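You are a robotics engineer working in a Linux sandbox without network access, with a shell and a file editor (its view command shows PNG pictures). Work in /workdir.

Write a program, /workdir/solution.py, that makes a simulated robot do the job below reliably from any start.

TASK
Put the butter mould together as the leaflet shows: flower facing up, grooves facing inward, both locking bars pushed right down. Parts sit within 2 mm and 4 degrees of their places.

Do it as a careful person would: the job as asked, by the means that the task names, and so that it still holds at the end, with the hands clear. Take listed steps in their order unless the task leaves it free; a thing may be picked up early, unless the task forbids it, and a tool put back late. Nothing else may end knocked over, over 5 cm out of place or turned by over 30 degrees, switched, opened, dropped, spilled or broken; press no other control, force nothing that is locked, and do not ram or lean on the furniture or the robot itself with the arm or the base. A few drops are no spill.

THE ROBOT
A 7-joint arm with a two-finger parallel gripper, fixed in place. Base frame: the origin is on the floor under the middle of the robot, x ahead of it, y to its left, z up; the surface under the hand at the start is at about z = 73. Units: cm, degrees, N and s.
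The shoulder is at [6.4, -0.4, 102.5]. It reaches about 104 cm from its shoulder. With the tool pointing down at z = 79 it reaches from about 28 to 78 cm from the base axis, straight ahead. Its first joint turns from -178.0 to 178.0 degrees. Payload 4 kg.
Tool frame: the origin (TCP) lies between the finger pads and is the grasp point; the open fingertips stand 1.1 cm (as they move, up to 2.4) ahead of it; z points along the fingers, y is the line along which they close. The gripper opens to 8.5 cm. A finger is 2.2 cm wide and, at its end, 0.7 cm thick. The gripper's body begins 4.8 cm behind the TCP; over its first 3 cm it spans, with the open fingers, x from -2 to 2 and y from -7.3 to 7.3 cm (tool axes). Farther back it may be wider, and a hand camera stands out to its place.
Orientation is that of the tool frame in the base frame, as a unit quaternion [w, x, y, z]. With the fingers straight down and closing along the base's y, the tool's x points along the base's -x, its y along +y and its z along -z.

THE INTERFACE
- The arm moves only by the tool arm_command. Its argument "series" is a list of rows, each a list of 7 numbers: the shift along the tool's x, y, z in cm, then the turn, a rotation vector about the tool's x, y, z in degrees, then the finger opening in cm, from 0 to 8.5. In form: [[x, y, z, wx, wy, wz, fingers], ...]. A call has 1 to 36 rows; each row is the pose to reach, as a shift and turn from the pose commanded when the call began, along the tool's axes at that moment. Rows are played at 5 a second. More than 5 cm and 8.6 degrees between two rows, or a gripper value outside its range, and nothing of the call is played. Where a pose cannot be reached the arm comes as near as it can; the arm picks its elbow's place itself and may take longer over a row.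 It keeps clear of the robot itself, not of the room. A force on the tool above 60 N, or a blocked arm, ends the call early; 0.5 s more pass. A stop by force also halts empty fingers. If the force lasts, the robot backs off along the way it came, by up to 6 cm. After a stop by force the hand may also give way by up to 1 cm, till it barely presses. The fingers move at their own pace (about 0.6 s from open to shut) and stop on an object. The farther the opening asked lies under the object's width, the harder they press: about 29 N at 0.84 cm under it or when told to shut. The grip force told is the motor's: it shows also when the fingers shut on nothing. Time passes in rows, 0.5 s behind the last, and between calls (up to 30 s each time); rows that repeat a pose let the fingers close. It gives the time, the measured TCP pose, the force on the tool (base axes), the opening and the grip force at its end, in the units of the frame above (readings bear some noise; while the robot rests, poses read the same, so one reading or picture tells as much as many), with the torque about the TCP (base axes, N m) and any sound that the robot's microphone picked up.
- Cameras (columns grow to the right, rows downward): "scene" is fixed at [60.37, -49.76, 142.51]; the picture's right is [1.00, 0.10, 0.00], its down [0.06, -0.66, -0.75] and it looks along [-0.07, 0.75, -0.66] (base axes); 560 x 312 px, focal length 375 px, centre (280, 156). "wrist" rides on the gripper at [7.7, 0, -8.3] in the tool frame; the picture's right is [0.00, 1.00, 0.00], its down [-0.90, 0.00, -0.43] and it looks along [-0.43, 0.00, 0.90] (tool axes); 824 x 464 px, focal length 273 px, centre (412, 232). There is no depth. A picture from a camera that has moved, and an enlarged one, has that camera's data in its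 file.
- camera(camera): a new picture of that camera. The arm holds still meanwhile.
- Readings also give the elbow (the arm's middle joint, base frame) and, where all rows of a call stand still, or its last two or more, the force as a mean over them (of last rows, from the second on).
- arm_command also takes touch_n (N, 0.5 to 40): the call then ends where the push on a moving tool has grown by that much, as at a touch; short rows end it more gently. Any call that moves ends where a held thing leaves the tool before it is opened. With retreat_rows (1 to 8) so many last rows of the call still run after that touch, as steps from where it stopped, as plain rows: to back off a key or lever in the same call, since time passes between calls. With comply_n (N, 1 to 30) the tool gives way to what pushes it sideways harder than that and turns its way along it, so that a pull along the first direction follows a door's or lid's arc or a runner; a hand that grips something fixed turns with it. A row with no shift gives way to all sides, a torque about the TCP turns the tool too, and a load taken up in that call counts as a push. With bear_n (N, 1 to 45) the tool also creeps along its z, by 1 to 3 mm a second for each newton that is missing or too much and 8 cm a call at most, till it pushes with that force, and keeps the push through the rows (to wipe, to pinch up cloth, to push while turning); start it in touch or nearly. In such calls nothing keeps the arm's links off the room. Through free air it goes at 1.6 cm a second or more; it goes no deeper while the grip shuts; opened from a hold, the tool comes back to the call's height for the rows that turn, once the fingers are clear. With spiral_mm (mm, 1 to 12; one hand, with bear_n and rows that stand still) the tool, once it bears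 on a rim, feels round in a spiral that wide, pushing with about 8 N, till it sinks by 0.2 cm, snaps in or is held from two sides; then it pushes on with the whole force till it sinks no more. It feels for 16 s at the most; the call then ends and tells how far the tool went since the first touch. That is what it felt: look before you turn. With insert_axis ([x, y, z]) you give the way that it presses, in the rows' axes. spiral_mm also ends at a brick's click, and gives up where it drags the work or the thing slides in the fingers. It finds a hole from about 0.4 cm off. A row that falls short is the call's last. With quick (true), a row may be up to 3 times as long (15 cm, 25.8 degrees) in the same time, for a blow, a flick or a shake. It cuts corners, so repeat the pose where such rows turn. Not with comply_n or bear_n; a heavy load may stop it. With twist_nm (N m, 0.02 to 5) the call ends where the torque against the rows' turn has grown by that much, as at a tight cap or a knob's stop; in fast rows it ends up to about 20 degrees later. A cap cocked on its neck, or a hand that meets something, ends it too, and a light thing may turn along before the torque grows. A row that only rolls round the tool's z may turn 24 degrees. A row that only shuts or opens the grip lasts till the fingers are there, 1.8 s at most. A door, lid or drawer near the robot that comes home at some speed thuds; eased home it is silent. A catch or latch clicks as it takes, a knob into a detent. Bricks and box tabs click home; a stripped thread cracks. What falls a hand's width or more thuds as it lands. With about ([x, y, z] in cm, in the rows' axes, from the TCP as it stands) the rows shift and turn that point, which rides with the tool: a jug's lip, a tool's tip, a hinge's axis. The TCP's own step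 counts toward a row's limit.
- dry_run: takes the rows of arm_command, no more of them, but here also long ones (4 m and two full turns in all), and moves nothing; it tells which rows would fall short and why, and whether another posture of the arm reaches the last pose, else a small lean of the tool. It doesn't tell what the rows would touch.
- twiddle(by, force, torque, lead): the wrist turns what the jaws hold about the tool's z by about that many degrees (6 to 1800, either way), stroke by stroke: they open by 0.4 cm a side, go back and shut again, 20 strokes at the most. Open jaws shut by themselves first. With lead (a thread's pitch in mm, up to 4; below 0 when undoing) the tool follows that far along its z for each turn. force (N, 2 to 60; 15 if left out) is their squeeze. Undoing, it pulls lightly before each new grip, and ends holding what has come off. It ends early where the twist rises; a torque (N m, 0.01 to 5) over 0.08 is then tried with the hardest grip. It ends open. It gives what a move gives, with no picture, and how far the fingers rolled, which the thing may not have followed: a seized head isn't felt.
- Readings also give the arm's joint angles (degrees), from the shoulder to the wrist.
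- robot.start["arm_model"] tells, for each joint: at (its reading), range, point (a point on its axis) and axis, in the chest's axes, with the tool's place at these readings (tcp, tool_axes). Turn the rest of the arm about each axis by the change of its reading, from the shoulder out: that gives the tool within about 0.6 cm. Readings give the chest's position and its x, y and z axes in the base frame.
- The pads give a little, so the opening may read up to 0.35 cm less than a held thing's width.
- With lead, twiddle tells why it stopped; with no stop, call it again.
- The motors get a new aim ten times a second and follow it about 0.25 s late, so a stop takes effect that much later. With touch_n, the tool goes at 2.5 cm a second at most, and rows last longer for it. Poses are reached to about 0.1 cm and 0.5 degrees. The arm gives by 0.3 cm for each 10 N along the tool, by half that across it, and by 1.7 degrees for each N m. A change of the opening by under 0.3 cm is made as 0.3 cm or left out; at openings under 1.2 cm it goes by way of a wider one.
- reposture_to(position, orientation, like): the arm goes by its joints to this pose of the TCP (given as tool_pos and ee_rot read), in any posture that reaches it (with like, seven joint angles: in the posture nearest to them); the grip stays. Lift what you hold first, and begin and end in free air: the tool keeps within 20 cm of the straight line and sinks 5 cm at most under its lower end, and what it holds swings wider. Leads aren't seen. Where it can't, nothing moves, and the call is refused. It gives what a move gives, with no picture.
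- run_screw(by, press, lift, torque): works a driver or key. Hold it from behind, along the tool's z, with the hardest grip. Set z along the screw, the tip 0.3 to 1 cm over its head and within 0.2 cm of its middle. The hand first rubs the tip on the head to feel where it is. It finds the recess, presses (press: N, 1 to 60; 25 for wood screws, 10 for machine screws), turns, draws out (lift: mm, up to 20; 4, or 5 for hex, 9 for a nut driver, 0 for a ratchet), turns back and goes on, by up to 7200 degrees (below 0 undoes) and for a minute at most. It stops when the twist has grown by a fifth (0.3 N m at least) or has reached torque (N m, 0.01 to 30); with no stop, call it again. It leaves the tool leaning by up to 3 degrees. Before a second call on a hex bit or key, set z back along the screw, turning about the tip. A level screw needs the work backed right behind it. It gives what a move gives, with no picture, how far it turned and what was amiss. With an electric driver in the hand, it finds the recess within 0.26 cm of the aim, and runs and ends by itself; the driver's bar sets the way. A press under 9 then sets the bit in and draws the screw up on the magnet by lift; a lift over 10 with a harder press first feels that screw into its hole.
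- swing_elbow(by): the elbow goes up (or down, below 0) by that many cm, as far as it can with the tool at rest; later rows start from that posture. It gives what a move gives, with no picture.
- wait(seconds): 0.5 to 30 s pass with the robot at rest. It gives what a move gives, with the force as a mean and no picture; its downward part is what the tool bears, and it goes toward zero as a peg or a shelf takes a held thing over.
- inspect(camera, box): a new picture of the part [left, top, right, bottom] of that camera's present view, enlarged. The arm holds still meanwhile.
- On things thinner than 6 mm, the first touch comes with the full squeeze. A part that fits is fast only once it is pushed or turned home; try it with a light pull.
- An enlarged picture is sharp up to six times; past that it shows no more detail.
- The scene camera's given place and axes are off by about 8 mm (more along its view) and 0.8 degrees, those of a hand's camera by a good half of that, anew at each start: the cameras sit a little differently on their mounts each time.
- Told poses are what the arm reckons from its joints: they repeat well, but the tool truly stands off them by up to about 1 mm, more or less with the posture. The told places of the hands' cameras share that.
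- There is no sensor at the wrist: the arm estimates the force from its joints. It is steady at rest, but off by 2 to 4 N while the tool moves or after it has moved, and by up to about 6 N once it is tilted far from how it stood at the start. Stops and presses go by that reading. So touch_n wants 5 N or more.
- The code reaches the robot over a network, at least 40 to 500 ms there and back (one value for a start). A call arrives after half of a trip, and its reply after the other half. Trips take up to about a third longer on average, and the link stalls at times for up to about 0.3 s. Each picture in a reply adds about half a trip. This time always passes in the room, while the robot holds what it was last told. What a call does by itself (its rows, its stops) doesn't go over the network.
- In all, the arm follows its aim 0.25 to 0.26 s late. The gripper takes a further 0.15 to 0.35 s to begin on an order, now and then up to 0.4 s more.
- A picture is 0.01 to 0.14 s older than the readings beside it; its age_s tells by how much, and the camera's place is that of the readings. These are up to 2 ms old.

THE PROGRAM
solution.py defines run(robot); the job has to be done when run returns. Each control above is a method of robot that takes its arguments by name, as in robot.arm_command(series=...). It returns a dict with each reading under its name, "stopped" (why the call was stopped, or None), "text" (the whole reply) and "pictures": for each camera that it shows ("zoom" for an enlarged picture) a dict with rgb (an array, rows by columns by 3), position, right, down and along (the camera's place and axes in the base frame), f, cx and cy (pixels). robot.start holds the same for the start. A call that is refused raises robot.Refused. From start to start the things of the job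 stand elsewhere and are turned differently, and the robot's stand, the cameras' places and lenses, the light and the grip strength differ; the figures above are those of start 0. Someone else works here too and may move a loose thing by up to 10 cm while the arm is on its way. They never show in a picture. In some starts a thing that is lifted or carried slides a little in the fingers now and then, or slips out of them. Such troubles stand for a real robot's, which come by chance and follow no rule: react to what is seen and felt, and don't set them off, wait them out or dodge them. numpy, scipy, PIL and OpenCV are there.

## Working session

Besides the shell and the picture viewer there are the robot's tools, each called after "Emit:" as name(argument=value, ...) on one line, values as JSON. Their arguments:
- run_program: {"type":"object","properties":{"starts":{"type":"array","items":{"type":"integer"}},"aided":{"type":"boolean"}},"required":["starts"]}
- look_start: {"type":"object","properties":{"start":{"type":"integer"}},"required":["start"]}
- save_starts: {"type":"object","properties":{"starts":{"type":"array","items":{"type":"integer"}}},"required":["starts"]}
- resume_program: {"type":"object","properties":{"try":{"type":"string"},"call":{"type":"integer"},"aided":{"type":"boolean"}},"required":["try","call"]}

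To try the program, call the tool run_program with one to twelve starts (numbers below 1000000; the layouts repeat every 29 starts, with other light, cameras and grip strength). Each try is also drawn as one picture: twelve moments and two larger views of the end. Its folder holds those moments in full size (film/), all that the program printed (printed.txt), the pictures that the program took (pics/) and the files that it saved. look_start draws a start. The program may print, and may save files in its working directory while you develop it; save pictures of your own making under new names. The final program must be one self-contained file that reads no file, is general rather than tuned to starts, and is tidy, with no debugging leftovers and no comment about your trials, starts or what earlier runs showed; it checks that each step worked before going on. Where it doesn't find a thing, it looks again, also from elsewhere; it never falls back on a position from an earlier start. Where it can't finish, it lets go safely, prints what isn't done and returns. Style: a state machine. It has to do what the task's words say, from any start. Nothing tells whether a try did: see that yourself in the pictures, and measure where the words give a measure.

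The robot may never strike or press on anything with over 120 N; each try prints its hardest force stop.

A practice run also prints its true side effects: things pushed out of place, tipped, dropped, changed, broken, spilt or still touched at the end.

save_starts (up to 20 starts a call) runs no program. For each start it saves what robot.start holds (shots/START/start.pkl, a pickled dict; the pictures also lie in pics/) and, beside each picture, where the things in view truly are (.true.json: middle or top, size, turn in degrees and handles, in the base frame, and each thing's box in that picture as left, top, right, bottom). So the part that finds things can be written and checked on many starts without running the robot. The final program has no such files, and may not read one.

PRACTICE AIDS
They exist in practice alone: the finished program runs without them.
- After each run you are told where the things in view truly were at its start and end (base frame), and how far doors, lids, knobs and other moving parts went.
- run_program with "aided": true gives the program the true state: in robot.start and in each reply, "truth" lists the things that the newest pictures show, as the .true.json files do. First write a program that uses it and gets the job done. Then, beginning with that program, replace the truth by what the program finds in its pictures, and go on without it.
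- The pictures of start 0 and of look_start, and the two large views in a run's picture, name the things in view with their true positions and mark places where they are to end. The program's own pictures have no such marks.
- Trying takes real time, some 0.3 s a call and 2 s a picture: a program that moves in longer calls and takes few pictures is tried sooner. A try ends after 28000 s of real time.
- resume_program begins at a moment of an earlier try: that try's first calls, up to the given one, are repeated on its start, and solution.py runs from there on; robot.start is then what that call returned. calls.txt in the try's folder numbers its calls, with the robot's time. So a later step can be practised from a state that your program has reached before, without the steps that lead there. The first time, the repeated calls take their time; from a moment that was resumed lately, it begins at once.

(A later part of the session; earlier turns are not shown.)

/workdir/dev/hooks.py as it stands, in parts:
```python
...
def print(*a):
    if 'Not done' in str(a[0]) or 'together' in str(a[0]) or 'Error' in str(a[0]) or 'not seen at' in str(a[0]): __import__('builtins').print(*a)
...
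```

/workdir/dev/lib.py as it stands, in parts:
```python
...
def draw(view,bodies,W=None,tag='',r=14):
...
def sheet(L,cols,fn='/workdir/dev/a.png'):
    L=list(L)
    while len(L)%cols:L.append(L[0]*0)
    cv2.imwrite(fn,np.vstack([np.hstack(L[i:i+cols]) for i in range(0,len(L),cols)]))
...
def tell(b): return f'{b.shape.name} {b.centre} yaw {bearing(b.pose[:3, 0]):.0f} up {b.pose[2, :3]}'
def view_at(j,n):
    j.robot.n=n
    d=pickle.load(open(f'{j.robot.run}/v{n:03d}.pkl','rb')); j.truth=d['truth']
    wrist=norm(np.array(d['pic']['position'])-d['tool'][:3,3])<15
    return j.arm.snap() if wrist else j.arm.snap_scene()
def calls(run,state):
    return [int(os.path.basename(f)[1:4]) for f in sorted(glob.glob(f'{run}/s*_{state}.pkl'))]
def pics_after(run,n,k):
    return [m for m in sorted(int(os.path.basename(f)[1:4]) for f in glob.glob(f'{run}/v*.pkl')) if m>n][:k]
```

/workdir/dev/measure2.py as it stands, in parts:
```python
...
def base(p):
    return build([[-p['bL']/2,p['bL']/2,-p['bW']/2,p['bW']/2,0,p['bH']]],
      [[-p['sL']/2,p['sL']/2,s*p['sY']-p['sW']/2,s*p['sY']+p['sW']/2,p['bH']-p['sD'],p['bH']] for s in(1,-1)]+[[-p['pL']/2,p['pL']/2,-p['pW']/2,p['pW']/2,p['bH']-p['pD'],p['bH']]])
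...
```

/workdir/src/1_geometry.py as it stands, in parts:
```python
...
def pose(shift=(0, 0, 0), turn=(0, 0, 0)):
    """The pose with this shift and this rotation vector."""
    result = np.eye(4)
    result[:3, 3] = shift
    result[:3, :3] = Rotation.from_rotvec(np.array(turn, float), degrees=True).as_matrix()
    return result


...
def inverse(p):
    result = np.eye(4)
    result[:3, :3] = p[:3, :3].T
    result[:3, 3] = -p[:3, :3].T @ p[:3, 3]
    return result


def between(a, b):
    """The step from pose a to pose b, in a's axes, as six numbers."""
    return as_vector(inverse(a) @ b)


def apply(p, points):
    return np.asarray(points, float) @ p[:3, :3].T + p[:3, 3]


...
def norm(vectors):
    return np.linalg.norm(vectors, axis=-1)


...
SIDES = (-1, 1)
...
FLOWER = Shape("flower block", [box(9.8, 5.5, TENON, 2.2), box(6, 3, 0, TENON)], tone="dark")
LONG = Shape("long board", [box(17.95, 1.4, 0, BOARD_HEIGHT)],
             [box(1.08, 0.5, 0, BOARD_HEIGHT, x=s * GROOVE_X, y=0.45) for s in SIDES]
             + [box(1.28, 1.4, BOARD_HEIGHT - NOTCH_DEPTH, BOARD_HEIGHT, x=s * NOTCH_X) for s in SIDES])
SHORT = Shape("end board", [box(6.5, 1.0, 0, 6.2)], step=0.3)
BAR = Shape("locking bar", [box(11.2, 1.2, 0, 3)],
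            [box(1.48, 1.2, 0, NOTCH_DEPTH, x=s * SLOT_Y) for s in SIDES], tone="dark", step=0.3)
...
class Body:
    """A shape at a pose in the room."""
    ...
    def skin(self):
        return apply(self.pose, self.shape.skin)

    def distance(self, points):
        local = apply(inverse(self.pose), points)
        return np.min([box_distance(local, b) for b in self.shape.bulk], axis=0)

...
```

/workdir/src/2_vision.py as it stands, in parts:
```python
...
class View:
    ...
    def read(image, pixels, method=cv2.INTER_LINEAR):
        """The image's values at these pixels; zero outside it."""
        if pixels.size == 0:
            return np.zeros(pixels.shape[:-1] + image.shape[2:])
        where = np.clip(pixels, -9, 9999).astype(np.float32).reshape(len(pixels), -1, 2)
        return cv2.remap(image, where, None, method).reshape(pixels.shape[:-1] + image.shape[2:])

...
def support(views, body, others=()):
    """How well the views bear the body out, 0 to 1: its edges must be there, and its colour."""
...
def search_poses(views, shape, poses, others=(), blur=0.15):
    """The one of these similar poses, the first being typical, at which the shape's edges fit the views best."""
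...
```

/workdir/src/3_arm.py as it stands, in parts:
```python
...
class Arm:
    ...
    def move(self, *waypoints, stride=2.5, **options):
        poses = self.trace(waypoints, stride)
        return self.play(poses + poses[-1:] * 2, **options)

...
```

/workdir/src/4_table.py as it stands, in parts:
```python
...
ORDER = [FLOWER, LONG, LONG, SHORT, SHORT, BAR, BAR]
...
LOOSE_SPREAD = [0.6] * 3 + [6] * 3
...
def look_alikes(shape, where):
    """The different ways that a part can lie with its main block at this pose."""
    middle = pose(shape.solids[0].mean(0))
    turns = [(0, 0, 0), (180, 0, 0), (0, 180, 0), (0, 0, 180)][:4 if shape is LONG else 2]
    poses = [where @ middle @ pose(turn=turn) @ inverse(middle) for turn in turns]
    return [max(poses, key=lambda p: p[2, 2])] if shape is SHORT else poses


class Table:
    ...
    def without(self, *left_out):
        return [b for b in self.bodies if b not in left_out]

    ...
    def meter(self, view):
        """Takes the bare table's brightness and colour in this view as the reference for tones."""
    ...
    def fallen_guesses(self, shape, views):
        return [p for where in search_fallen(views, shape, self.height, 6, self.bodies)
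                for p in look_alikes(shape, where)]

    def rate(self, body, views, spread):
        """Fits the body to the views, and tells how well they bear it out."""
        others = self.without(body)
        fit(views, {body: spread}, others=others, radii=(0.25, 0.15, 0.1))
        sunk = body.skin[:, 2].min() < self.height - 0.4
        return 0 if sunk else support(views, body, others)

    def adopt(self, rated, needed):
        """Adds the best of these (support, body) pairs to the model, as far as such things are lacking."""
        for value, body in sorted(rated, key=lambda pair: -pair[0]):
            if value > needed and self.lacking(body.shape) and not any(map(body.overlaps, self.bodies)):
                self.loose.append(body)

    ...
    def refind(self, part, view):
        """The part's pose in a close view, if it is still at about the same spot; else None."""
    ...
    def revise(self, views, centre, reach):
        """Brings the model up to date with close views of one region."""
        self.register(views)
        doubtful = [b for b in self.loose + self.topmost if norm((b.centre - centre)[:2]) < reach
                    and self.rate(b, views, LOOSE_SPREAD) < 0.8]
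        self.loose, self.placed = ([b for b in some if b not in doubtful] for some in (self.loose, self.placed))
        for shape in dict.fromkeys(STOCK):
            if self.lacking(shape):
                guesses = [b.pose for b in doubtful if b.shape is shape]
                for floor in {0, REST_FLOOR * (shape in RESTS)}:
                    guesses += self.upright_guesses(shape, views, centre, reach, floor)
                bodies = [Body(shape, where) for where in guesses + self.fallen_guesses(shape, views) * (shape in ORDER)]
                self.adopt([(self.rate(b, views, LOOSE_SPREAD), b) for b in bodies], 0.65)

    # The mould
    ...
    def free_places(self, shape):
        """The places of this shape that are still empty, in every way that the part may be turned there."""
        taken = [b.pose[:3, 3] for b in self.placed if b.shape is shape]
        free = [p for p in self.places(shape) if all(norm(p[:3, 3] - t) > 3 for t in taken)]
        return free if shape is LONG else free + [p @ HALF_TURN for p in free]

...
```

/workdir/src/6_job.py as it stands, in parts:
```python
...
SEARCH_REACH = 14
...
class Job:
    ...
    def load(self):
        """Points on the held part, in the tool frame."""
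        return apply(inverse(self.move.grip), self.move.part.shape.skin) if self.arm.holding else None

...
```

```bash
cd /workdir && for f in dev/hooks.py dev/x_drop.py dev/cfg.py dev/sum.py dev/tr.sh dev/t_search.py dev/lib.py dev/world.py dev/t_plan.py; do echo "=== $f"; cat $f; done; ls runs | tail -40
```

```text
=== dev/hooks.py

import pickle, time
np.set_printoptions(suppress=True, precision=2, linewidth=200)
OUT = []
def say(*a):
    OUT.append(' '.join(str(x) for x in a))
    open('trace.txt', 'a').write(OUT[-1] + '\n')
NAMES = {id(v): k for k, v in list(globals().items()) if isinstance(v, Shape)}
def pack(b):
    return None if b is None else (NAMES[id(b.shape)], b.pose.copy())
class Spy:
    def __init__(self, robot):
        self._r = robot; self.start = robot.start; self.Refused = robot.Refused; self.n = 0; self.pics = 0; self.job = None
    def __getattr__(self, k):
        if k in ('rng', 'left'): raise AttributeError(k)
        f = getattr(self._r, k)
        def g(**kw):
            r = f(**kw); self.n += 1
            if k in ('inspect', 'camera'):
                j = self.job; self.pics += 1
                pic = dict(list(r['pictures'].values())[0]); pic['rgb'] = cv2.imencode('.png', pic['rgb'])[1]
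                pickle.dump(dict(pic=pic, gap=j.arm.gap, tool=j.arm.tool, elbow=j.arm.told_elbow, snap=snapshot(j), truth=r.get('truth')), open(f'v{self.n:03d}.pkl', 'wb'))
                say(f'  #{self.n} pic', kw['camera'], round(pic['f']))
            elif k != 'dry_run':
                ser = kw.get('series', [[0] * 7])
                say(f'  #{self.n} {k} n={len(ser)}', np.array(ser[-1]), {a: b for a, b in kw.items() if a not in ('series', 'insert_axis')} or '', '->', r['tool_pos'], 'F', r['contact_force'], 'gap', r['finger_gap'], 't', r['clock'], (r['stopped'] or '')[:60], r.get('sound') or '')
                open('texts.txt', 'a').write(f'#{self.n} ' + r['text'] + '\n')
            return r
        return g
def snapshot(j):
    t = j.table; m = j.move
    return dict(serror=j.arm.scene.error, mount=j.arm.camera.mount, error=j.arm.camera.error, cast=j.arm.camera.cast, height=t.height, base=pack(t.base), leaflet=pack(t.leaflet),
                loose=[pack(b) for b in t.loose], placed=[pack(b) for b in t.placed], holding=j.arm.holding, off=t.off_top and np.float16(t.off_top.data),
                opening=j.arm.opening, aim=j.arm.aim, seat=j.seat, last_seen=j.last_seen,
                move=m and dict(vars(m), part=pack(m.part)))
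def restore(j, s):
    un = lambda p: None if p is None else Body(globals()[p[0]], p[1])
    t = j.table; c = j.arm.camera; j.arm.scene.error = s['serror']
    c.mount, c.error, c.cast, t.height, t.base, t.leaflet = s['mount'], s['error'], s['cast'], s['height'], un(s['base']), un(s['leaflet'])
    t.loose, t.placed = ([un(p) for p in s[k]] for k in ('loose', 'placed'))
    t.loose += [un(p) for p in s.get('rests', [])]
    if s.get('off') is not None: t.off_top = cKDTree(s['off'])
    j.arm.holding, j.arm.opening, j.arm.aim, j.seat, j.last_seen = s['holding'], s['opening'], s['aim'], s['seat'], s.get('last_seen')
    if s['move']:
        part = un(s['move']['part'])
        part = next((b for b in t.loose + t.placed if b.shape is part.shape and np.allclose(b.pose, part.pose)), part)
        j.move = Move(**dict(dict(into_mould=True), **dict(s['move'], part=part)))
def rel(j, b):
    return between(j.table.base.pose, b.pose)
def tell(b): return f'{b.shape.name} {b.centre} yaw {bearing(b.pose[:3, 0]):.0f} up {b.pose[2, :3]}'
def wrap_state(name):
    f = getattr(Job, name)
    def g(self, *a):
        t = time.process_time()
        pickle.dump(dict(snapshot(self), state=name), open(f's{self.robot.n:03d}_{name}.pkl', 'wb'))
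        say(name.upper(), self.move.part.shape.name if self.move else '')
        before = {b: b.pose for b in self.table.loose + self.table.placed}
        try:
            r = f(self, *a)
        except (Trouble, self.robot.Refused) as e:
            say('!' + str(e)); raise
        finally:
            if name in ('check', 'verify'):
                for b in self.table.placed[-1 if name == 'check' else 0:] or self.table.loose[-1:]: say('  sits', b.shape.name, between(self.table.place_of(b), b.pose), 'sup', round(support(self.views, b, self.table.without(b)), 2))
        if name == 'calibrate': say('  base', as_vector(self.table.base.pose), 'H', as_vector(self.arm.camera.error))
        if name in ('calibrate', 'search'):
            for b in self.table.loose:
                if b not in before or norm(between(before[b], b.pose)[:3]) > 0.3: say('  found', tell(b), 'sup', round(support(self.views, b, self.table.without(b)), 2) if name == 'search' else '')
        if name == 'choose' and r is State.APPROACH: say('  ' + ('fit' if self.move.into_mould else 'shift'), self.move.part.shape.name, 'lean', round(norm(lean_and_azimuth(self.move.pick)[0])), round(norm(lean_and_azimuth(self.move.goal @ self.move.grip)[0])), 'w', self.move.width, 'open', self.move.opening, 'goal', between(self.table.base.pose, self.move.goal), 'rolls', round(self.arm.roll(self.move.pick)), round(self.arm.roll(self.move.goal @ self.move.grip)))
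        if name == 'approach': say('  seen', between(before[self.move.part], self.move.part.pose))
        if name in ('align', 'lower') and self.arm.holding: say('  off seat', between(self.seat @ inverse(self.move.grip), self.arm.tool @ inverse(self.move.grip)))
        if time.process_time() - t > 5: say('  cpu', round(time.process_time() - t, 1))
        return r
    setattr(Job, name, g)
for _s in State:
    if hasattr(Job, _s.name.lower()): wrap_state(_s.name.lower())
_mh = Job.measure_held
def mh(self, *a, **k):
    g = self.move.grip; r = _mh(self, *a, **k)
    say('  held change', between(inverse(g), inverse(self.move.grip)), 'sup', [round(support([v], self.move.part, self.table.bodies), 2) for v in self.views], 'drifts', *[as_vector(v.drift) for v in self.views])
    return r
Job.measure_held = mh
def print(*a):
    if 'Not done' in str(a[0]) or 'together' in str(a[0]) or 'Error' in str(a[0]) or 'not seen at' in str(a[0]): __import__('builtins').print(*a)
RESUME = None
def experiment(job):
    job.run(job.first)
def run(robot):
    import glob
    spy = Spy(robot)
    if RESUME:
        folder = glob.glob('/workdir/runs/' + RESUME[0])[0]
        spy.start = pickle.load(open(folder + '/start.pkl', 'rb'))
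    job = spy.job = Job(spy); job.first = State.ORIENT
    pickle.dump(spy.start, open('start.pkl', 'wb'))
    if RESUME:
        snap = pickle.load(open(glob.glob(f'{folder}/s{RESUME[1]}*.pkl')[0], 'rb'))
        restore(job, snap); spy.n = int(RESUME[1][:3])
        job.arm._note(spy.wait(seconds=0.5)); job.first = State[snap['state'].upper().replace('INSERT', 'LOWER')]
    try:
        experiment(job)
    except Exception:
        import traceback; say(traceback.format_exc()); print(OUT[-1][-300:])
=== dev/x_drop.py

_grasp = Job.grasp
def grasp_(self):
    spy = self.robot; shape = self.move.part.shape
    if not hasattr(spy, 'rng'): spy.rng = np.random.default_rng(int(spy.start['pictures']['scene']['rgb'].sum()) + SEED); spy.count = {}
    k = (shape, len(self.table.placed)); first = k not in spy.count; spy.count[k] = 1
    spy.left = int(spy.rng.integers(3, 32)) if first and self.move.into_mould and spy.rng.random() < CHANCE[NAMES[id(shape)]] else None
    return _grasp(self)
Job.grasp = grasp_
def arm_command(self, **kw):
    real = Spy.__getattr__(self, 'arm_command'); arm = self.job.arm
    left = self.__dict__.get('left')
    if left is None or not arm.holding or kw.get('touch_n') == 6: 
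        if kw.get('touch_n') == 6: self.left = None
        return real(**kw)
    S = kw['series']
    if left >= len(S) - 2:
        self.left = max(left - (len(S) - 2), 0); return real(**kw)
    self.left = None; wide = min(arm.gap + 1.0, 8.5)
    tail = (S + S[-1:] * 2)[left:left + 3]
    real(series=(S[:left] + [r[:6] + [wide] for r in tail + tail[-1:] * 2])[:36])
    r = dict(real(series=[[0] * 6 + [arm.opening]] * 5)); say('!FORCED at row', left, 'of', len(S))
    r['stopped'] = None if r['finger_gap'] > arm.opening + 0.3 and False else 'the held thing left the tool; the commanded pose is now the measured one'
    return r
Spy.arm_command = arm_command
=== dev/cfg.py
SEED = 1; CHANCE = dict(FLOWER=0.6, LONG=0.45, SHORT=0.5, BAR=0.5)
=== dev/sum.py
import sys,re,glob
for pat in sys.argv[1:]:
  for r in sorted(glob.glob(f'/workdir/runs/{pat}*')):
    L=open(r+'/trace.txt').read().split('\n');out=[]
    for l in L:
        m=re.match(r'^([A-Z_]+) ',l)
        if m:
            s=m.group(1)
            if s=='LOWER': out.append('L')
            elif s in('SEARCH','RECOVER','VERIFY'): out.append(s[:3].lower())
        m=re.match(r'^  (fit|shift) (...).* lean (\d+) (\d+)',l)
        if m: out.append('|'+('~' if m.group(1)=='shift' else '')+m.group(2)+(f'{m.group(3)}/{m.group(4)}' if int(m.group(3))+int(m.group(4))>8 else ''))
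        if 'spiral' in l: out.append('@')
        if 'held change' in l:
            v=[float(x) for x in l[l.index('[')+1:l.index(']')].split()]
            if max(map(abs,v[:3]))>.3 or max(map(abs,v[3:]))>1.5: out.append(f'({v[0]:.1f},{v[2]:.1f},{v[4]:.0f})')
        if l.startswith('!') and not (out and out[-1][:4]=='[FOR' and 'slipped' in l): out.append('['+('FORCED' if 'FORCED' in l else l[1:60].replace('the ',''))+']')
        if l.startswith('Traceback'): out.append('CRASH')
    print(r.split('/')[-1],' '.join(out))
=== dev/tr.sh
#!/bin/bash
# usage: tr.sh run from-regex [lines]
grep -v ' pic \|^  File\|^    ' /workdir/runs/$1/trace.txt | sed -n "/$2/,\$p" | sed "s/arm_command //; s/  */ /g; s/\[ /[/g; s/ \]/]/g; s/-0\. /0 /g; s/ 0\. / 0 /g; s/drifts.*//" | cut -c1-230 | head -${3:-60}
=== dev/t_search.py
exec(open('/workdir/dev/lib.py').read())
# usage: run:index ... ; shows the search views with the model after the search
L=[]
for a in sys.argv[1:]:
    name,i=a.split(':'); run='/workdir/runs/'+name
    n=calls(run,'search')[int(i)]; P=pics_after(run,n,4)
    j=load(name,P[0]); t=j.table
    V=[t.meter(view_at(j,m)) for m in P]
    before={b:b.pose for b in t.loose+t.placed}; t0=time.time()
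    t.revise(V,j.last_seen,SEARCH_REACH)
    print(a,'cpu',round(time.time()-t0),'lacking',[s.name for s in set(STOCK) if t.lacking(s)])
    for b in t.loose:
        if b not in before: print('   ',tell(b),round(support(V,b,t.without(b)),2))
    L+=[draw(V[k],t.without(t.leaflet),int(os.environ.get('W',700))) for k in (0,2)]
sheet(L,int(os.environ.get('C',2)))
=== dev/lib.py
import glob,pickle,json,time,sys,os
exec(''.join(open(f).read() for f in sorted(glob.glob('/workdir/src/*.py'))))
np.set_printoptions(suppress=True,precision=2,linewidth=200)
def draw(view,bodies,W=None,tag='',r=14):
    a=np.clip(np.exp(view.image)-20,0,255).astype(np.uint8)[...,::-1].copy()
    cs,_=cv2.findContours((view.clear<.5).astype(np.uint8),cv2.RETR_LIST,cv2.CHAIN_APPROX_NONE);cv2.drawContours(a,cs,-1,(255,0,0),1)
    for b in bodies:
        s=view.shows(apply(b.pose,b.shape.points),bodies)
        for q in view.project(apply(b.pose,rounded_edges(b,view.pose[:3,3])[s]))[0]: cv2.circle(a,tuple((q*16).astype(int).tolist()),r,(0,255,0),-1,cv2.LINE_AA,4)
    W=W or 824
    if W:a=cv2.resize(a,(W,int(W*464/824)),interpolation=cv2.INTER_AREA)
    cv2.putText(a,tag,(3,14),0,.5,(0,255,255),1)
    return a
def sheet(L,cols,fn='/workdir/dev/a.png'):
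    L=list(L)
    while len(L)%cols:L.append(L[0]*0)
    cv2.imwrite(fn,np.vstack([np.hstack(L[i:i+cols]) for i in range(0,len(L),cols)]))
_h=open('/workdir/dev/hooks.py').read()
exec(_h[_h.index('def restore'):_h.index('def rel(')])
class Fake:
    Refused=Exception
    def __init__(s,run): s.start=pickle.load(open(run+'/start.pkl','rb'));s.run=run;s.n=0
    def inspect(s,**k):
        d=pickle.load(open(f'{s.run}/v{s.n:03d}.pkl','rb'));s.n+=1;s.job.arm.gap=d['gap'];s.job.arm.tool=d['tool'];s.job.arm.told_elbow=d['elbow']
        if d['pic']['rgb'].ndim<3: d['pic']['rgb']=cv2.imdecode(d['pic']['rgb'],1)
        return dict(pictures=dict(zoom=d['pic']))
def load(run,n):
    run=sorted(glob.glob(f'/workdir/runs/{run}*'))[0]
    r=Fake(run);j=r.job=Job(r)
    f=glob.glob(f'{run}/v{n:03d}.pkl') if isinstance(n,int) else glob.glob(f'{run}/s{n}*.pkl')
    d=pickle.load(open(f[0],'rb'))
    if 'pic' in d:
        restore(j,d['snap']);r.n=n;j.arm.gap=d['gap'];j.arm.tool=d['tool'];j.truth=d['truth']
    else:
        restore(j,d);j.arm.tool=j.arm.aim;j.arm.gap=j.arm.opening;j.arm.last_joint=j.arm.roll(j.arm.tool)
    s=j.arm.snap
    def snap(*a,**k):
        j.view=s(*a,**k);return j.view
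    j.arm.snap=snap
    return j

def tell(b): return f'{b.shape.name} {b.centre} yaw {bearing(b.pose[:3, 0]):.0f} up {b.pose[2, :3]}'
def view_at(j,n):
    j.robot.n=n
    d=pickle.load(open(f'{j.robot.run}/v{n:03d}.pkl','rb')); j.truth=d['truth']
    wrist=norm(np.array(d['pic']['position'])-d['tool'][:3,3])<15
    return j.arm.snap() if wrist else j.arm.snap_scene()
def calls(run,state):
    return [int(os.path.basename(f)[1:4]) for f in sorted(glob.glob(f'{run}/s*_{state}.pkl'))]
def pics_after(run,n,k):
    return [m for m in sorted(int(os.path.basename(f)[1:4]) for f in glob.glob(f'{run}/v*.pkl')) if m>n][:k]
=== dev/world.py
exec(open('/workdir/dev/lib.py').read())
def world(s):
    f=f'/workdir/dev/w{s}.pkl'
    st=pickle.load(open(f'/workdir/shots/{s}/start.pkl','rb'))
    class R: start=st; Refused=Exception
    j=Job(R);t=j.table
    if not os.path.exists(f):
        j.orient(); pickle.dump((t.base.pose,t.leaflet.pose),open(f,'wb'))
    b,l=pickle.load(open(f,'rb'))
    th={}
    for g in glob.glob(f'/workdir/shots/{s}/pics/*.true.json'):
        for x in json.load(open(g))['things']: th[(x['name'],tuple(x['centre']))]=x
    parts=[]
    for (n,c),x in th.items():
        sh={'carved':FLOWER,'long':LONG,'short':SHORT,'dark':BAR}.get(n.split()[0])
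        if sh: parts.append(Body(sh,pose((c[0],c[1],x['foot_top_z'][0]),(0,0,x['yaw']+(90 if sh in(SHORT,BAR) else 0)))))
    # correct the scene camera's error with the flower
    v=View(j.arm.scene.picture,j.arm.scene); fixed=list(parts)
    level=pose((*b[:2,3],73),(0,0,bearing(b[:3,0])))
    ray=b[:3,3]-v.pose[:3,3]; level[:3,3]=v.pose[:3,3]+ray*(73-v.pose[2,3])/ray[2]
    t.base=Body(BASE,level); t.leaflet=Body(LEAFLET,level@inverse(b)@l); t.loose=parts
    for sh in (LONG,SHORT):
        a,c=[p for p in parts if p.shape is sh]
        t.loose.append(Body(RESTS[sh],pose((*(a.centre+c.centre)[:2]/2,73),(0,0,bearing(a.pose[:3,0])))))
    side=level if (t.leaflet.centre-t.base.centre)@level[:3,1]>0 else level@HALF_TURN
    G=np.array(list(itertools.product(range(-50,51),range(-50,51),[0])))
    t.off_top=cKDTree(apply(side,G[(G[:,0]<-30)|(G[:,0]>41)|(G[:,1]<-20)|(G[:,1]>20)])[:,:2]); j.side=side
    return j
=== dev/t_plan.py
exec(open('/workdir/dev/world.py').read())
for s in map(int,sys.argv[1:]):
    j=world(s);t=j.table;o=[];t0=time.time()
    while t.due:
        m=j.planner.fitting([b for b in t.loose if b.shape is t.due])
        if not m: o.append('NONE');break
        o.append(f"{m.part.shape.name[:3]}{norm(lean_and_azimuth(m.goal@m.grip)[0]):.0f}"+(f' skew{m.skew}' if m.skew else '')+('' if m.opening-m.width>1.5 else ' narrow')+(f' sh{apply(m.grip,(0,0,fingertip(m.width)))[0]:.1f}' if abs(apply(m.grip,(0,0,fingertip(m.width)))[0])>.1 else ''))
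        t.loose.remove(m.part);m.part.pose=m.goal;t.placed.append(m.part)
        if m.part.shape is BAR: j.planner.pressing(m.part)
    print(s,' | '.join(o),round(time.time()-t0))
006_start0
007_start0
009_start20
010_start0
010_start10
010_start14
010_start27
010_start28
010_start3
010_start9
011_start14
012_start14
013_start0
013_start1
013_start13
013_start2
013_start20
013_start27
013_start3
013_start4
014_start3
015_start27
016_start13
016_start20
016_start3
016_start5
016_start6
016_start7
017_start10
017_start12
017_start20
017_start24
017_start28
017_start9
018_start14
018_start16
018_start19
018_start2
018_start23
018_start26
```

```bash
cd /workdir && python dev/sum.py 010 013 016 017 018 2>&1 | cut -c1-900; python - <<'E'
import json,glob
x=json.load(open(glob.glob('/workdir/shots/0/pics/*scene*.true.json')[0]))
for t in x['things']: print({k:v for k,v in t.items() if k!='box'})
E
```

```text
Traceback (most recent call last):
  File "/workdir/dev/sum.py", line 4, in <module>
    L=open(r+'/trace.txt').read().split('\n');out=[]
      ~~~~^^^^^^^^^^^^^^^^
FileNotFoundError: [Errno 2] No such file or directory: '/workdir/runs/010_start0/trace.txt'
{'name': 'carved flower block', 'centre': [73.1, -3.3, 74.1], 'size': [9.8, 5.5, 2.2], 'yaw': 144.0, 'tilt': 0, 'foot_top_z': [73.0, 75.2]}
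{'name': 'long grooved board', 'centre': [36.3, 40.6, 77.4], 'size': [18.0, 1.4, 7.2], 'yaw': -129.0, 'tilt': 0, 'foot_top_z': [73.8, 81.0]}
{'name': 'short end board', 'centre': [72.1, 11.8, 76.9], 'size': [1.0, 6.5, 6.2], 'yaw': -17.0, 'tilt': 0, 'foot_top_z': [73.8, 80.0]}
{'name': 'dark locking bar', 'centre': [41.7, 24.1, 74.5], 'size': [1.2, 11.2, 3.0], 'yaw': 92.0, 'tilt': 0, 'foot_top_z': [73.0, 76.0]}
{'name': 'long grooved board', 'centre': [40.9, 36.8, 77.4], 'size': [18.0, 1.4, 7.2], 'yaw': 51.0, 'tilt': 0, 'foot_top_z': [73.8, 81.0]}
{'name': 'short end board', 'centre': [77.9, 10.1, 76.9], 'size': [1.0, 6.5, 6.2], 'yaw': -17.0, 'tilt': 0, 'foot_top_z': [73.8, 80.0]}
{'name': 'dark locking bar', 'centre': [54.2, 13.3, 74.5], 'size': [1.2, 11.2, 3.0], 'yaw': 72.0, 'tilt': 0, 'foot_top_z': [73.0, 76.0]}
{'name': 'slotted side rest', 'centre': [38.6, 38.7, 74.2], 'size': [9.6, 10.0, 2.4], 'yaw': -39.0, 'tilt': 0, 'foot_top_z': [73.0, 75.4]}
```

```bash
cd /workdir && python dev/sum.py 013 016 017 018 2>&1 | cut -c1-1000; python - <<'E'
import json,glob
for f in glob.glob('/workdir/shots/0/pics/*.true.json'):
  x=json.load(open(f)); print([t['name'] for t in x['things']], [k for k in x if k!='things'])
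E
ls runs/018_start14 | head -20; cat runs/018_start14/printed.txt | head
```

```text
013_start0 
013_start1 (0.0,-0.7,-1) (-0.1,-0.5,1)
013_start13 CRASH
013_start2 
013_start20 CRASH
013_start27 (-0.1,-0.4,-0)
013_start3 (0.2,-0.1,2) CRASH
013_start4 (0.0,-0.1,-3)
016_start13 |flo32/32 L |lon (0.0,-0.4,-0) L |lon L |end (0.1,-0.6,0) L |end L |loc L |loc L ver
016_start20 |flo L |lon L |lon8/8 L |end L |end (0.0,-0.3,-0) L |loc L [there is no way to take locking bar] rec sea [there is no way to take locking bar] rec sea [there is no way to take locking bar] rec sea [there is no way to take locking bar]
016_start3 |flo L |lon L |lon L |end L @ (-0.0,-0.3,2) L |end L |loc [part slipped out of fingers] rec sea |loc L |~loc30/60 [part slipped out of fingers] rec sea [there is no way to take locking bar] rec sea [there is no way to take locking bar] rec sea [there is no way to take locking bar] rec sea [there is no way to take locking bar]
016_start5 |flo L |lon L @ |lon L |end L |end L |loc L |loc L ver
016_start6 |flo L |lon L |lon (-0.0,-0.6,0) L |end (0.1,-0.6,1) L @ (-0.1,-0.5,1) L |end L |loc (0.0,-0.6,-0) L |loc L ver
016_start7 |flo [flower block is not where it was] rec sea |flo L |lon (-0.2,0.3,2) (0.3,-0.3,-2) L |lon L @ |end8/8 L |end16/16 L |loc L |loc L ver
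017_start10 |flo L |lon (0.0,-0.3,-0) L |lon L |end L |end L |loc L |loc L ver
017_start12 |flo [part slipped out of fingers] rec sea |flo (0.1,-0.7,-1) L @ |lon L |lon L |end L |end (0.0,-0.5,-0) L |loc L |loc11/0 L ver
017_start20 |flo L |lon L @ |lon8/8 (0.0,-0.5,0) L |end L |end L |loc L |loc10/8 L ver
017_start24 |flo L |lon L |lon L |end L |end8/8 L |loc L |loc [locking bar is not where it was] rec sea |loc8/8 L ver
017_start28 |flo L @ |lon L |lon L |end L |end L |loc L |loc16/16 L ver
017_start9 |flo L |lon (0.1,-0.5,-0) L |lon (-0.1,-0.6,-0) L |end8/8 (-0.4,-0.5,6) L |end16/16 (0.1,-0.3,-2) L @ (0.1,-0.4,-2) L @ |loc L |loc L ver
018_start14 |flo [FORCED] rec sea |flo L |lon (0.0,-0.6,-0) L |lon L |end (0.1,-1.3,-0) L |end L |loc [FORCED] rec sea |loc L [there is no way to take locking bar] rec sea [there is no way to take locking bar] rec sea [there is no way to take locking bar] rec sea [there is no way to take locking bar]
018_start16 |flo L |lon [FORCED] rec sea |lon L |lon [FORCED] rec sea |lon40/0 |lon40/0 (-0.8,0.6,-0) L |~lon60/30 [long board is not where it was] rec sea |end [FORCED] rec sea |end8/8 L @ L @ L @ L @ L @ [end board does not go down] rec L sea |end L @ L @ L @ L @ L @ [end board does not go down] rec L sea |end L @ L @ L @ L @ L @ [end board does not go down] rec (-0.2,-0.0,2) L sea |end L @ L @ L @ L @ L @ [end board does not go down] rec L sea |end L @ L @ L @ L @ L @ [end board does not go down] rec L sea |end L @ L @ L @ L @ L @ [end board does not go down] rec L sea |end L @ L @ L @ L @ L @ [end board does not go down] rec L sea |end L @ L @ L @ L @ L @ [end board does not go down] rec L sea |end L @ L @ L @ L @ L @ [end board does not go down] rec L sea |end L @ L @ L @ L @ L @ [end board does not go down] rec L sea
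018_start19 |flo L |lon [FORCED] (0.0,-1.5,0) L |lon L |end L |end L |loc L |loc L ver
018_start2 |flo [FORCED] rec sea |lon [FORCED] rec sea |lon L |lon L |end L |end [FORCED] rec sea |~end9/30 [end board is not where it was] rec sea [there is no way to take end board] rec sea [there is no way to take end board] rec sea |~end17/15 (-0.5,0.0,0) L sea |end58/32 L |loc [FORCED] rec sea |loc L |~loc45/45 [fingers met something on their way to locking bar] rec sea |~loc60/30 [arm stopped on its way: fell short] rec sea |~loc45/45 [fingers met something on their way to locking bar] rec sea |~loc60/30 [arm stopped on its way: fell short] rec
018_start23 |flo [FORCED] rec sea |flo L |lon L |lon [FORCED] (0.0,-1.5,-0) L |end L |end [FORCED] rec sea |~end29/60 L sea |end L |loc L |loc [FORCED] rec sea |~loc45/45 L sea [there is no way to take locking bar] rec sea [there is no way to take locking bar] rec sea [there is no way to take locking bar] rec
018_start26 |flo L |lon L |lon [FORCED] rec sea |lon |lon [long board is not seen in fingers] rec (0.2,-0.1,-1) L sea |lon36/0 [long board is not where it was] rec sea |~lon61/30 (-0.4,0.1,-0) L sea |lon L |lon58/32 L |end L |end [FORCED] rec sea |end (0.0,-0.5,1) L |loc [FORCED] rec sea |loc L ver
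['carved flower block', 'long grooved board', 'short end board', 'dark locking bar', 'long grooved board', 'short end board', 'dark locking bar', 'slotted side rest'] ['time_s']
['carved flower block', 'long grooved board', 'short end board', 'dark locking bar', 'long grooved board', 'short end board', 'dark locking bar', 'slotted side rest'] ['time_s']
calls.txt
film
film.png
pics
printed.txt
s000_calibrate.pkl
s000_orient.pkl
s014_approach.pkl
s014_choose.pkl
s016_grasp.pkl
s020_recover.pkl
s021_search.pkl
s029_approach.pkl
s029_choose.pkl
s031_grasp.pkl
s034_carry.pkl
s035_align.pkl
s040_lower.pkl
s041_release.pkl
s043_check.pkl
Not done: locking bar
```

```bash
cd /workdir && cat dev/t_ref.py; grep -n -B4 "not where it was" runs/018_start{16,2,26}/trace.txt | grep -v arm_command | cut -c1-200
```

```text
exec(open('/workdir/dev/lib.py').read())
L=[]
for name,i in [('013_start3',0),('013_start4',5),('013_start2',1),('013_start0',4)]:
    run='/workdir/runs/'+name
    a=calls(run,'approach')[i]
    m=pics_after(run,a,1)[0]; k=load(name,m); v=k.table.meter(view_at(k,m)); part=k.move.part
    w=k.table.refind(part,v)
    g=inverse(k.arm.tool@inverse(v.tool))@load(name,f'{m:03d}_grasp').move.part.pose
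    print(name,'survey',tell(part),'\n new',tell(Body(part.shape,w)),'\n old',tell(Body(part.shape,g)), support([v],Body(part.shape,g),k.table.without(part)))
    print([ (t['centre'],t['yaw']) for t in k.truth if part.shape.name.split()[0] in t['name']])
    L.append(draw(v,[Body(part.shape,w)]+k.table.without(part),700))
sheet(L,2)
runs/018_start16/trace.txt-201-  cpu 12.2
runs/018_start16/trace.txt-202-APPROACH long board
runs/018_start16/trace.txt-204-  #112 pic wrist 273
runs/018_start16/trace.txt:205:!the long board is not where it was
--
runs/018_start2/trace.txt-236-  cpu 6.4
runs/018_start2/trace.txt-237-APPROACH end board
runs/018_start2/trace.txt-239-  #137 pic wrist 273
runs/018_start2/trace.txt:240:!the end board is not where it was
--
runs/018_start26/trace.txt-175-  fit long board lean 36 0 w 1.4 open 3.4 goal [  0.    3.5   1.2  -0.   -0.  180. ] rolls -13 -73
runs/018_start26/trace.txt-176-APPROACH long board
runs/018_start26/trace.txt-178-  #97 pic wrist 273
runs/018_start26/trace.txt:179:!the long board is not where it was
```

```bash
cd /workdir && cat > dev/t_ref.py <<'E'
exec(open('/workdir/dev/lib.py').read())
L=[]
for a in sys.argv[1:]:
    name,m=a.split(':'); m=int(m)
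    k=load(name,m); v=k.table.meter(view_at(k,m)); part=k.move.part
    w=k.table.refind(part,v)
    print(a,tell(part),'sup',round(support([v],part,k.table.without(part)),2),'->',None if w is None else between(part.pose,w))
    print([ (t['centre'],t['yaw'],t['tilt']) for t in k.truth if part.shape.name.split()[0].replace('end','short') in t['name']])
    L.append(draw(v,[Body(part.shape,part.pose if w is None else w)]+k.table.without(part),700))
sheet(L,2)
E
python dev/t_ref.py 018_start16:112 018_start2:137 018_start26:97
```

```text
018_start16:112 long board [57.76 29.7  77.77] yaw 135 up [ 0.    0.09 -1.  ] sup 0.27 -> None
[([60.1, 37.5, 77.8], 135.0, 0), ([55.2, 32.5, 77.8], -45.0, 0)]
018_start2:137 end board [61.59 25.75 79.89] yaw 134 up [0.14 0.56 0.82] sup 0.63 -> None
[([53.7, 31.8, 78.3], -45.0, 0), ([61.6, 25.9, 79.9], -135.0, 86)]
018_start26:97 long board [50.26 31.22 78.61] yaw -179 up [ 0.02 -0.59  0.81] sup 0.32 -> None
[([48.2, 31.2, 76.9], -165.0, 76), ([75.3, -0.9, 76.6], 30.0, 0)]
```

View /workdir/dev/a.png

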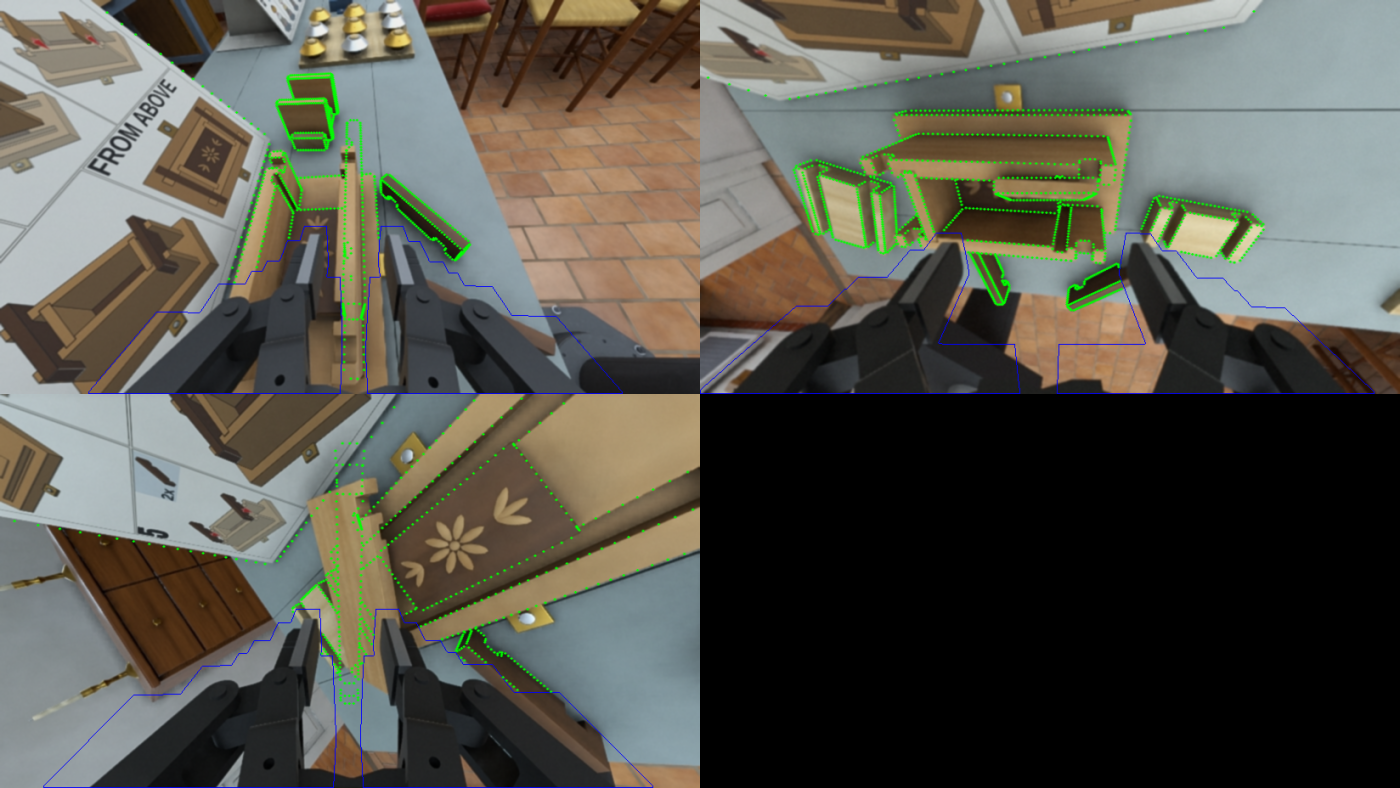

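```bash
cd /workdir && cat > dev/t_all.py <<'E'
exec(open('/workdir/dev/lib.py').read())
# replays the first look of every recorded search, with the model's other loose parts as they were; compares with the truth
KEY={'carved':FLOWER,'long':LONG,'short':SHORT,'dark':BAR}
def truth_of(j,P):
    th={}
    for m in P:
        for x in pickle.load(open(f'{j.robot.run}/v{m:03d}.pkl','rb'))['truth'] or []:
            if x['name'].split()[0] in KEY: th[(x['name'],tuple(x['centre']))]=x
    return [(KEY[x['name'].split()[0]],np.array(x['centre']),x) for x in th.values()]
def cases(pats):
    for pat in pats:
        if ':' in pat:
            name,i=pat.split(':'); yield name,int(i); continue
        for run in sorted(glob.glob(f'/workdir/runs/{pat}*')):
            last=None
            for i,n in enumerate(calls(run,'search')):
                P=pics_after(run,n,4)
                if len(P)<4: continue
                j=load(os.path.basename(run),P[0]); key=sorted(tuple(c) for _,c,_ in truth_of(j,P))
                if key!=last: yield os.path.basename(run),i
                last=key
def one(name,i,show=None):
    run='/workdir/runs/'+name
    n=calls(run,'search')[i]; P=pics_after(run,n,4)
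    j=load(name,P[0]); t=j.table; T=truth_of(j,P)
    V=[t.meter(view_at(j,m)) for m in P]
    before=set(t.loose+t.placed); t0=time.time()
    t.revise(V,j.last_seen,SEARCH_REACH)
    out=[]
    for b in t.loose:
        if b.shape in ORDER and norm((b.centre-j.last_seen)[:2])<25:
            d,x=min([(norm(c-b.centre),x) for s,c,x in T if s is b.shape] or [(99,None)],key=lambda p:p[0])
            if b not in before or d>.5: out.append(f"{'ok' if d<.5 else 'FALSE'} {b.shape.name[:3]} d{d:.1f} s{support(V,b,t.without(b)):.2f} up{b.pose[2,:3].round(1)}"+('' if b not in before else ' kept'))
    for s,c,x in T:
        if norm((c-j.last_seen)[:2])<16 and not any(b.shape is s and norm(b.centre-c)<.5 for b in t.bodies): out.append(f"MISSED {s.name[:3]} {apply(inverse(t.base.pose),c).round(1)} tilt {x['tilt']}")
    print(f'{name}:{i}',f'{time.time()-t0:.0f}s',' | '.join(out),flush=True)
    return j,V
if __name__=='__main__':
    A=[a for a in sys.argv[1:] if a[0]!='-']; C=list(cases(A))
    if '-d' in sys.argv:
        L=[]
        for c in C:
            j,V=one(*c); L+=[draw(V[k],j.table.without(j.table.leaflet),int(os.environ.get('W',700)),tag=f'{c}') for k in eval(os.environ.get('K','0,2'))]
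        sheet(L,int(os.environ.get('C',2)))
    else:
        import multiprocessing as mp
        def f(c): one(*c)
        cv2.setNumThreads(1)
        with mp.Pool(2) as p: p.map(f,C,1)
E
export OMP_NUM_THREADS=1 OPENBLAS_NUM_THREADS=1; time python dev/t_all.py 016 017 018 | sort -V
```

```text
016_start3:0 4s ok loc d0.1 s1.00 up[0. 1. 0.]
016_start3:1 4s ok loc d0.1 s1.00 up[-0.  1. -0.]
016_start7:0 4s ok flo d0.1 s0.91 up[ 0. -0.  1.]
016_start20:0 1s 
017_start12:0 4s ok flo d0.1 s0.86 up[ 0. -0.  1.]
017_start24:0 4s ok loc d0.2 s0.75 up[-0.  0.  1.]
018_start2:0 4s MISSED flo [-0.1  0.1  2.7] tilt 0
018_start2:1 12s ok lon d0.1 s0.95 up[ 0. -0.  1.]
018_start2:2 4s MISSED end [4.2 1.5 6.9] tilt 86
018_start2:6 0s 
018_start2:7 4s ok loc d0.0 s0.99 up[ 0. -1.  0.]
018_start2:8 1s 
018_start14:0 4s ok flo d0.2 s1.00 up[-0. -0.  1.]
018_start14:1 4s ok loc d0.2 s0.97 up[ 0.   0.4 -0.9]
018_start14:2 1s 
018_start16:0 12s ok lon d0.1 s0.98 up[0. 0. 1.]
018_start16:1 12s FALSE lon d0.6 s0.82 up[ 0.  -0.6  0.8] | MISSED lon [-12.7  -2.7   5.5] tilt 40 | MISSED lon [ 0.1 -3.7  4.8] tilt 5
018_start16:2 9s ok lon d0.1 s0.97 up[-0. -0.  1.]
018_start16:3 4s FALSE end d18.7 s0.68 up[ 0.1 -0.5  0.9] | MISSED end [-5.4  0.   5.3] tilt 0
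018_start16:4 0s 
018_start16:5 1s 
018_start16:6 0s 
018_start16:7 0s 
018_start16:8 1s 
018_start16:9 0s 
018_start16:10 1s 
018_start16:11 0s 
018_start23:0 5s ok flo d0.1 s0.94 up[-0.  0.  1.]
018_start23:1 5s ok end d0.1 s1.00 up[-0. -1.  0.]
018_start23:2 0s 
018_start23:3 4s ok loc d0.1 s0.99 up[-0. -1.  0.]
018_start23:4 4s MISSED loc [17.9 -8.8  5.7] tilt 90
018_start26:0 9s ok lon d0.2 s0.88 up[-0.  -0.1  1. ] | FALSE lon d2.0 s0.77 up[ 0.  -0.6  0.8] | MISSED lon [-8.7  0.6  5.7] tilt 36
018_start26:1 0s 
018_start26:3 0s 
018_start26:4 4s ok end d0.1 s1.00 up[0. 0. 1.]
018_start26:5 4s ok loc d0.1 s0.95 up[0. 0. 1.]
real	1m9.162s
user	2m12.106s
sys	0m2.527s
```

```bash
cd /workdir && python - <<'E'
import re
p='src/4_table.py'; s=open(p).read()
s=s.replace('''        sunk = body.skin[:, 2].min() < self.height - 0.4
        return 0 if sunk else support(views, body, others)
''','''        skin = body.skin
        over_table = skin[:, 2].min() - self.height
        borne = min(over_table, *(b.distance(skin).min() for b in others if b is not self.leaflet)) < 0.5
        drawn = self.leaflet.distance(skin).min() < -0.6 or self.leaflet.distance(body.centre) < 0.3
        return support(views, body, others) if borne and over_table > -0.4 and not drawn else 0

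    def second_thoughts(self, body, views):
        """The poses that the body's is easily mistaken for: slid along one of its axes, or turned over."""
        poses = look_alikes(body.shape, body.pose)
        for axis, size in zip(np.eye(3), body.shape.size):
            for side in SIDES:
                slid = [body.pose @ pose(side * step * axis) for step in np.arange(0.4, 1 + size / 2, 0.2)]
                poses.append(search_poses(views, body.shape, slid, self.bodies))
        return poses

    def best_fits(self, shape, guesses, views):
        """Bodies fitted at these guessed poses, each with its support; the best few are followed up."""
        def rated(poses):
            bodies = [Body(shape, where) for where in poses]
            pairs = [(self.rate(b, views, LOOSE_SPREAD), b) for b in bodies]
            return [(value, b) for value, b in pairs if value and not any(map(b.overlaps, self.bodies))]

        pairs, followed = rated(guesses), []
        for _ in range(6):
            pairs.sort(key=lambda pair: -pair[0])
            fresh = [b for _, b in pairs if all(norm(b.corners - f.corners).max() > 0.4 for f in followed)]
            if not fresh or (followed and pairs[0][0] > 0.9):
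                break
            followed.append(fresh[0])
            pairs += rated(self.second_thoughts(fresh[0], views))
        return pairs
''')
s=s.replace('''                bodies = [Body(shape, where) for where in guesses + self.fallen_guesses(shape, views) * (shape in ORDER)]
                self.adopt([(self.rate(b, views, LOOSE_SPREAD), b) for b in bodies], 0.65)
''','''                if shape in ORDER:
                    guesses += self.fallen_guesses(shape, views)
                if shape is self.due:
                    guesses += self.free_places(shape)
                self.adopt(self.best_fits(shape, guesses, views), 0.65)
''')
open(p,'w').write(s)
E
export OMP_NUM_THREADS=1 OPENBLAS_NUM_THREADS=1; time python dev/t_all.py 018_start2:0 018_start2:2 018_start16:1 018_start16:3 018_start23:4 018_start26:0 017_start24:0 -d
```

```text
018_start2:0 6s ok flo d0.1 s0.97 up[0. 0. 1.]
018_start2:2 11s MISSED end [4.2 1.5 6.9] tilt 86
018_start16:1 13s ok lon d0.1 s0.98 up[ 0.  -0.6  0.8] | MISSED lon [ 0.1 -3.7  4.8] tilt 5
018_start16:3 5s ok end d0.1 s1.00 up[ 0. -0.  1.]
018_start23:4 12s ok loc d0.2 s0.73 up[-1. -0.  0.]
018_start26:0 11s ok lon d0.1 s0.97 up[0.  0.1 1. ] | FALSE lon d2.0 s0.77 up[ 0.  -0.6  0.8] | MISSED lon [-8.7  0.6  5.7] tilt 36
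017_start24:0 12s ok loc d0.2 s0.77 up[0. 0. 1.]
real	1m12.515s
user	1m11.522s
sys	0m0.739s
```

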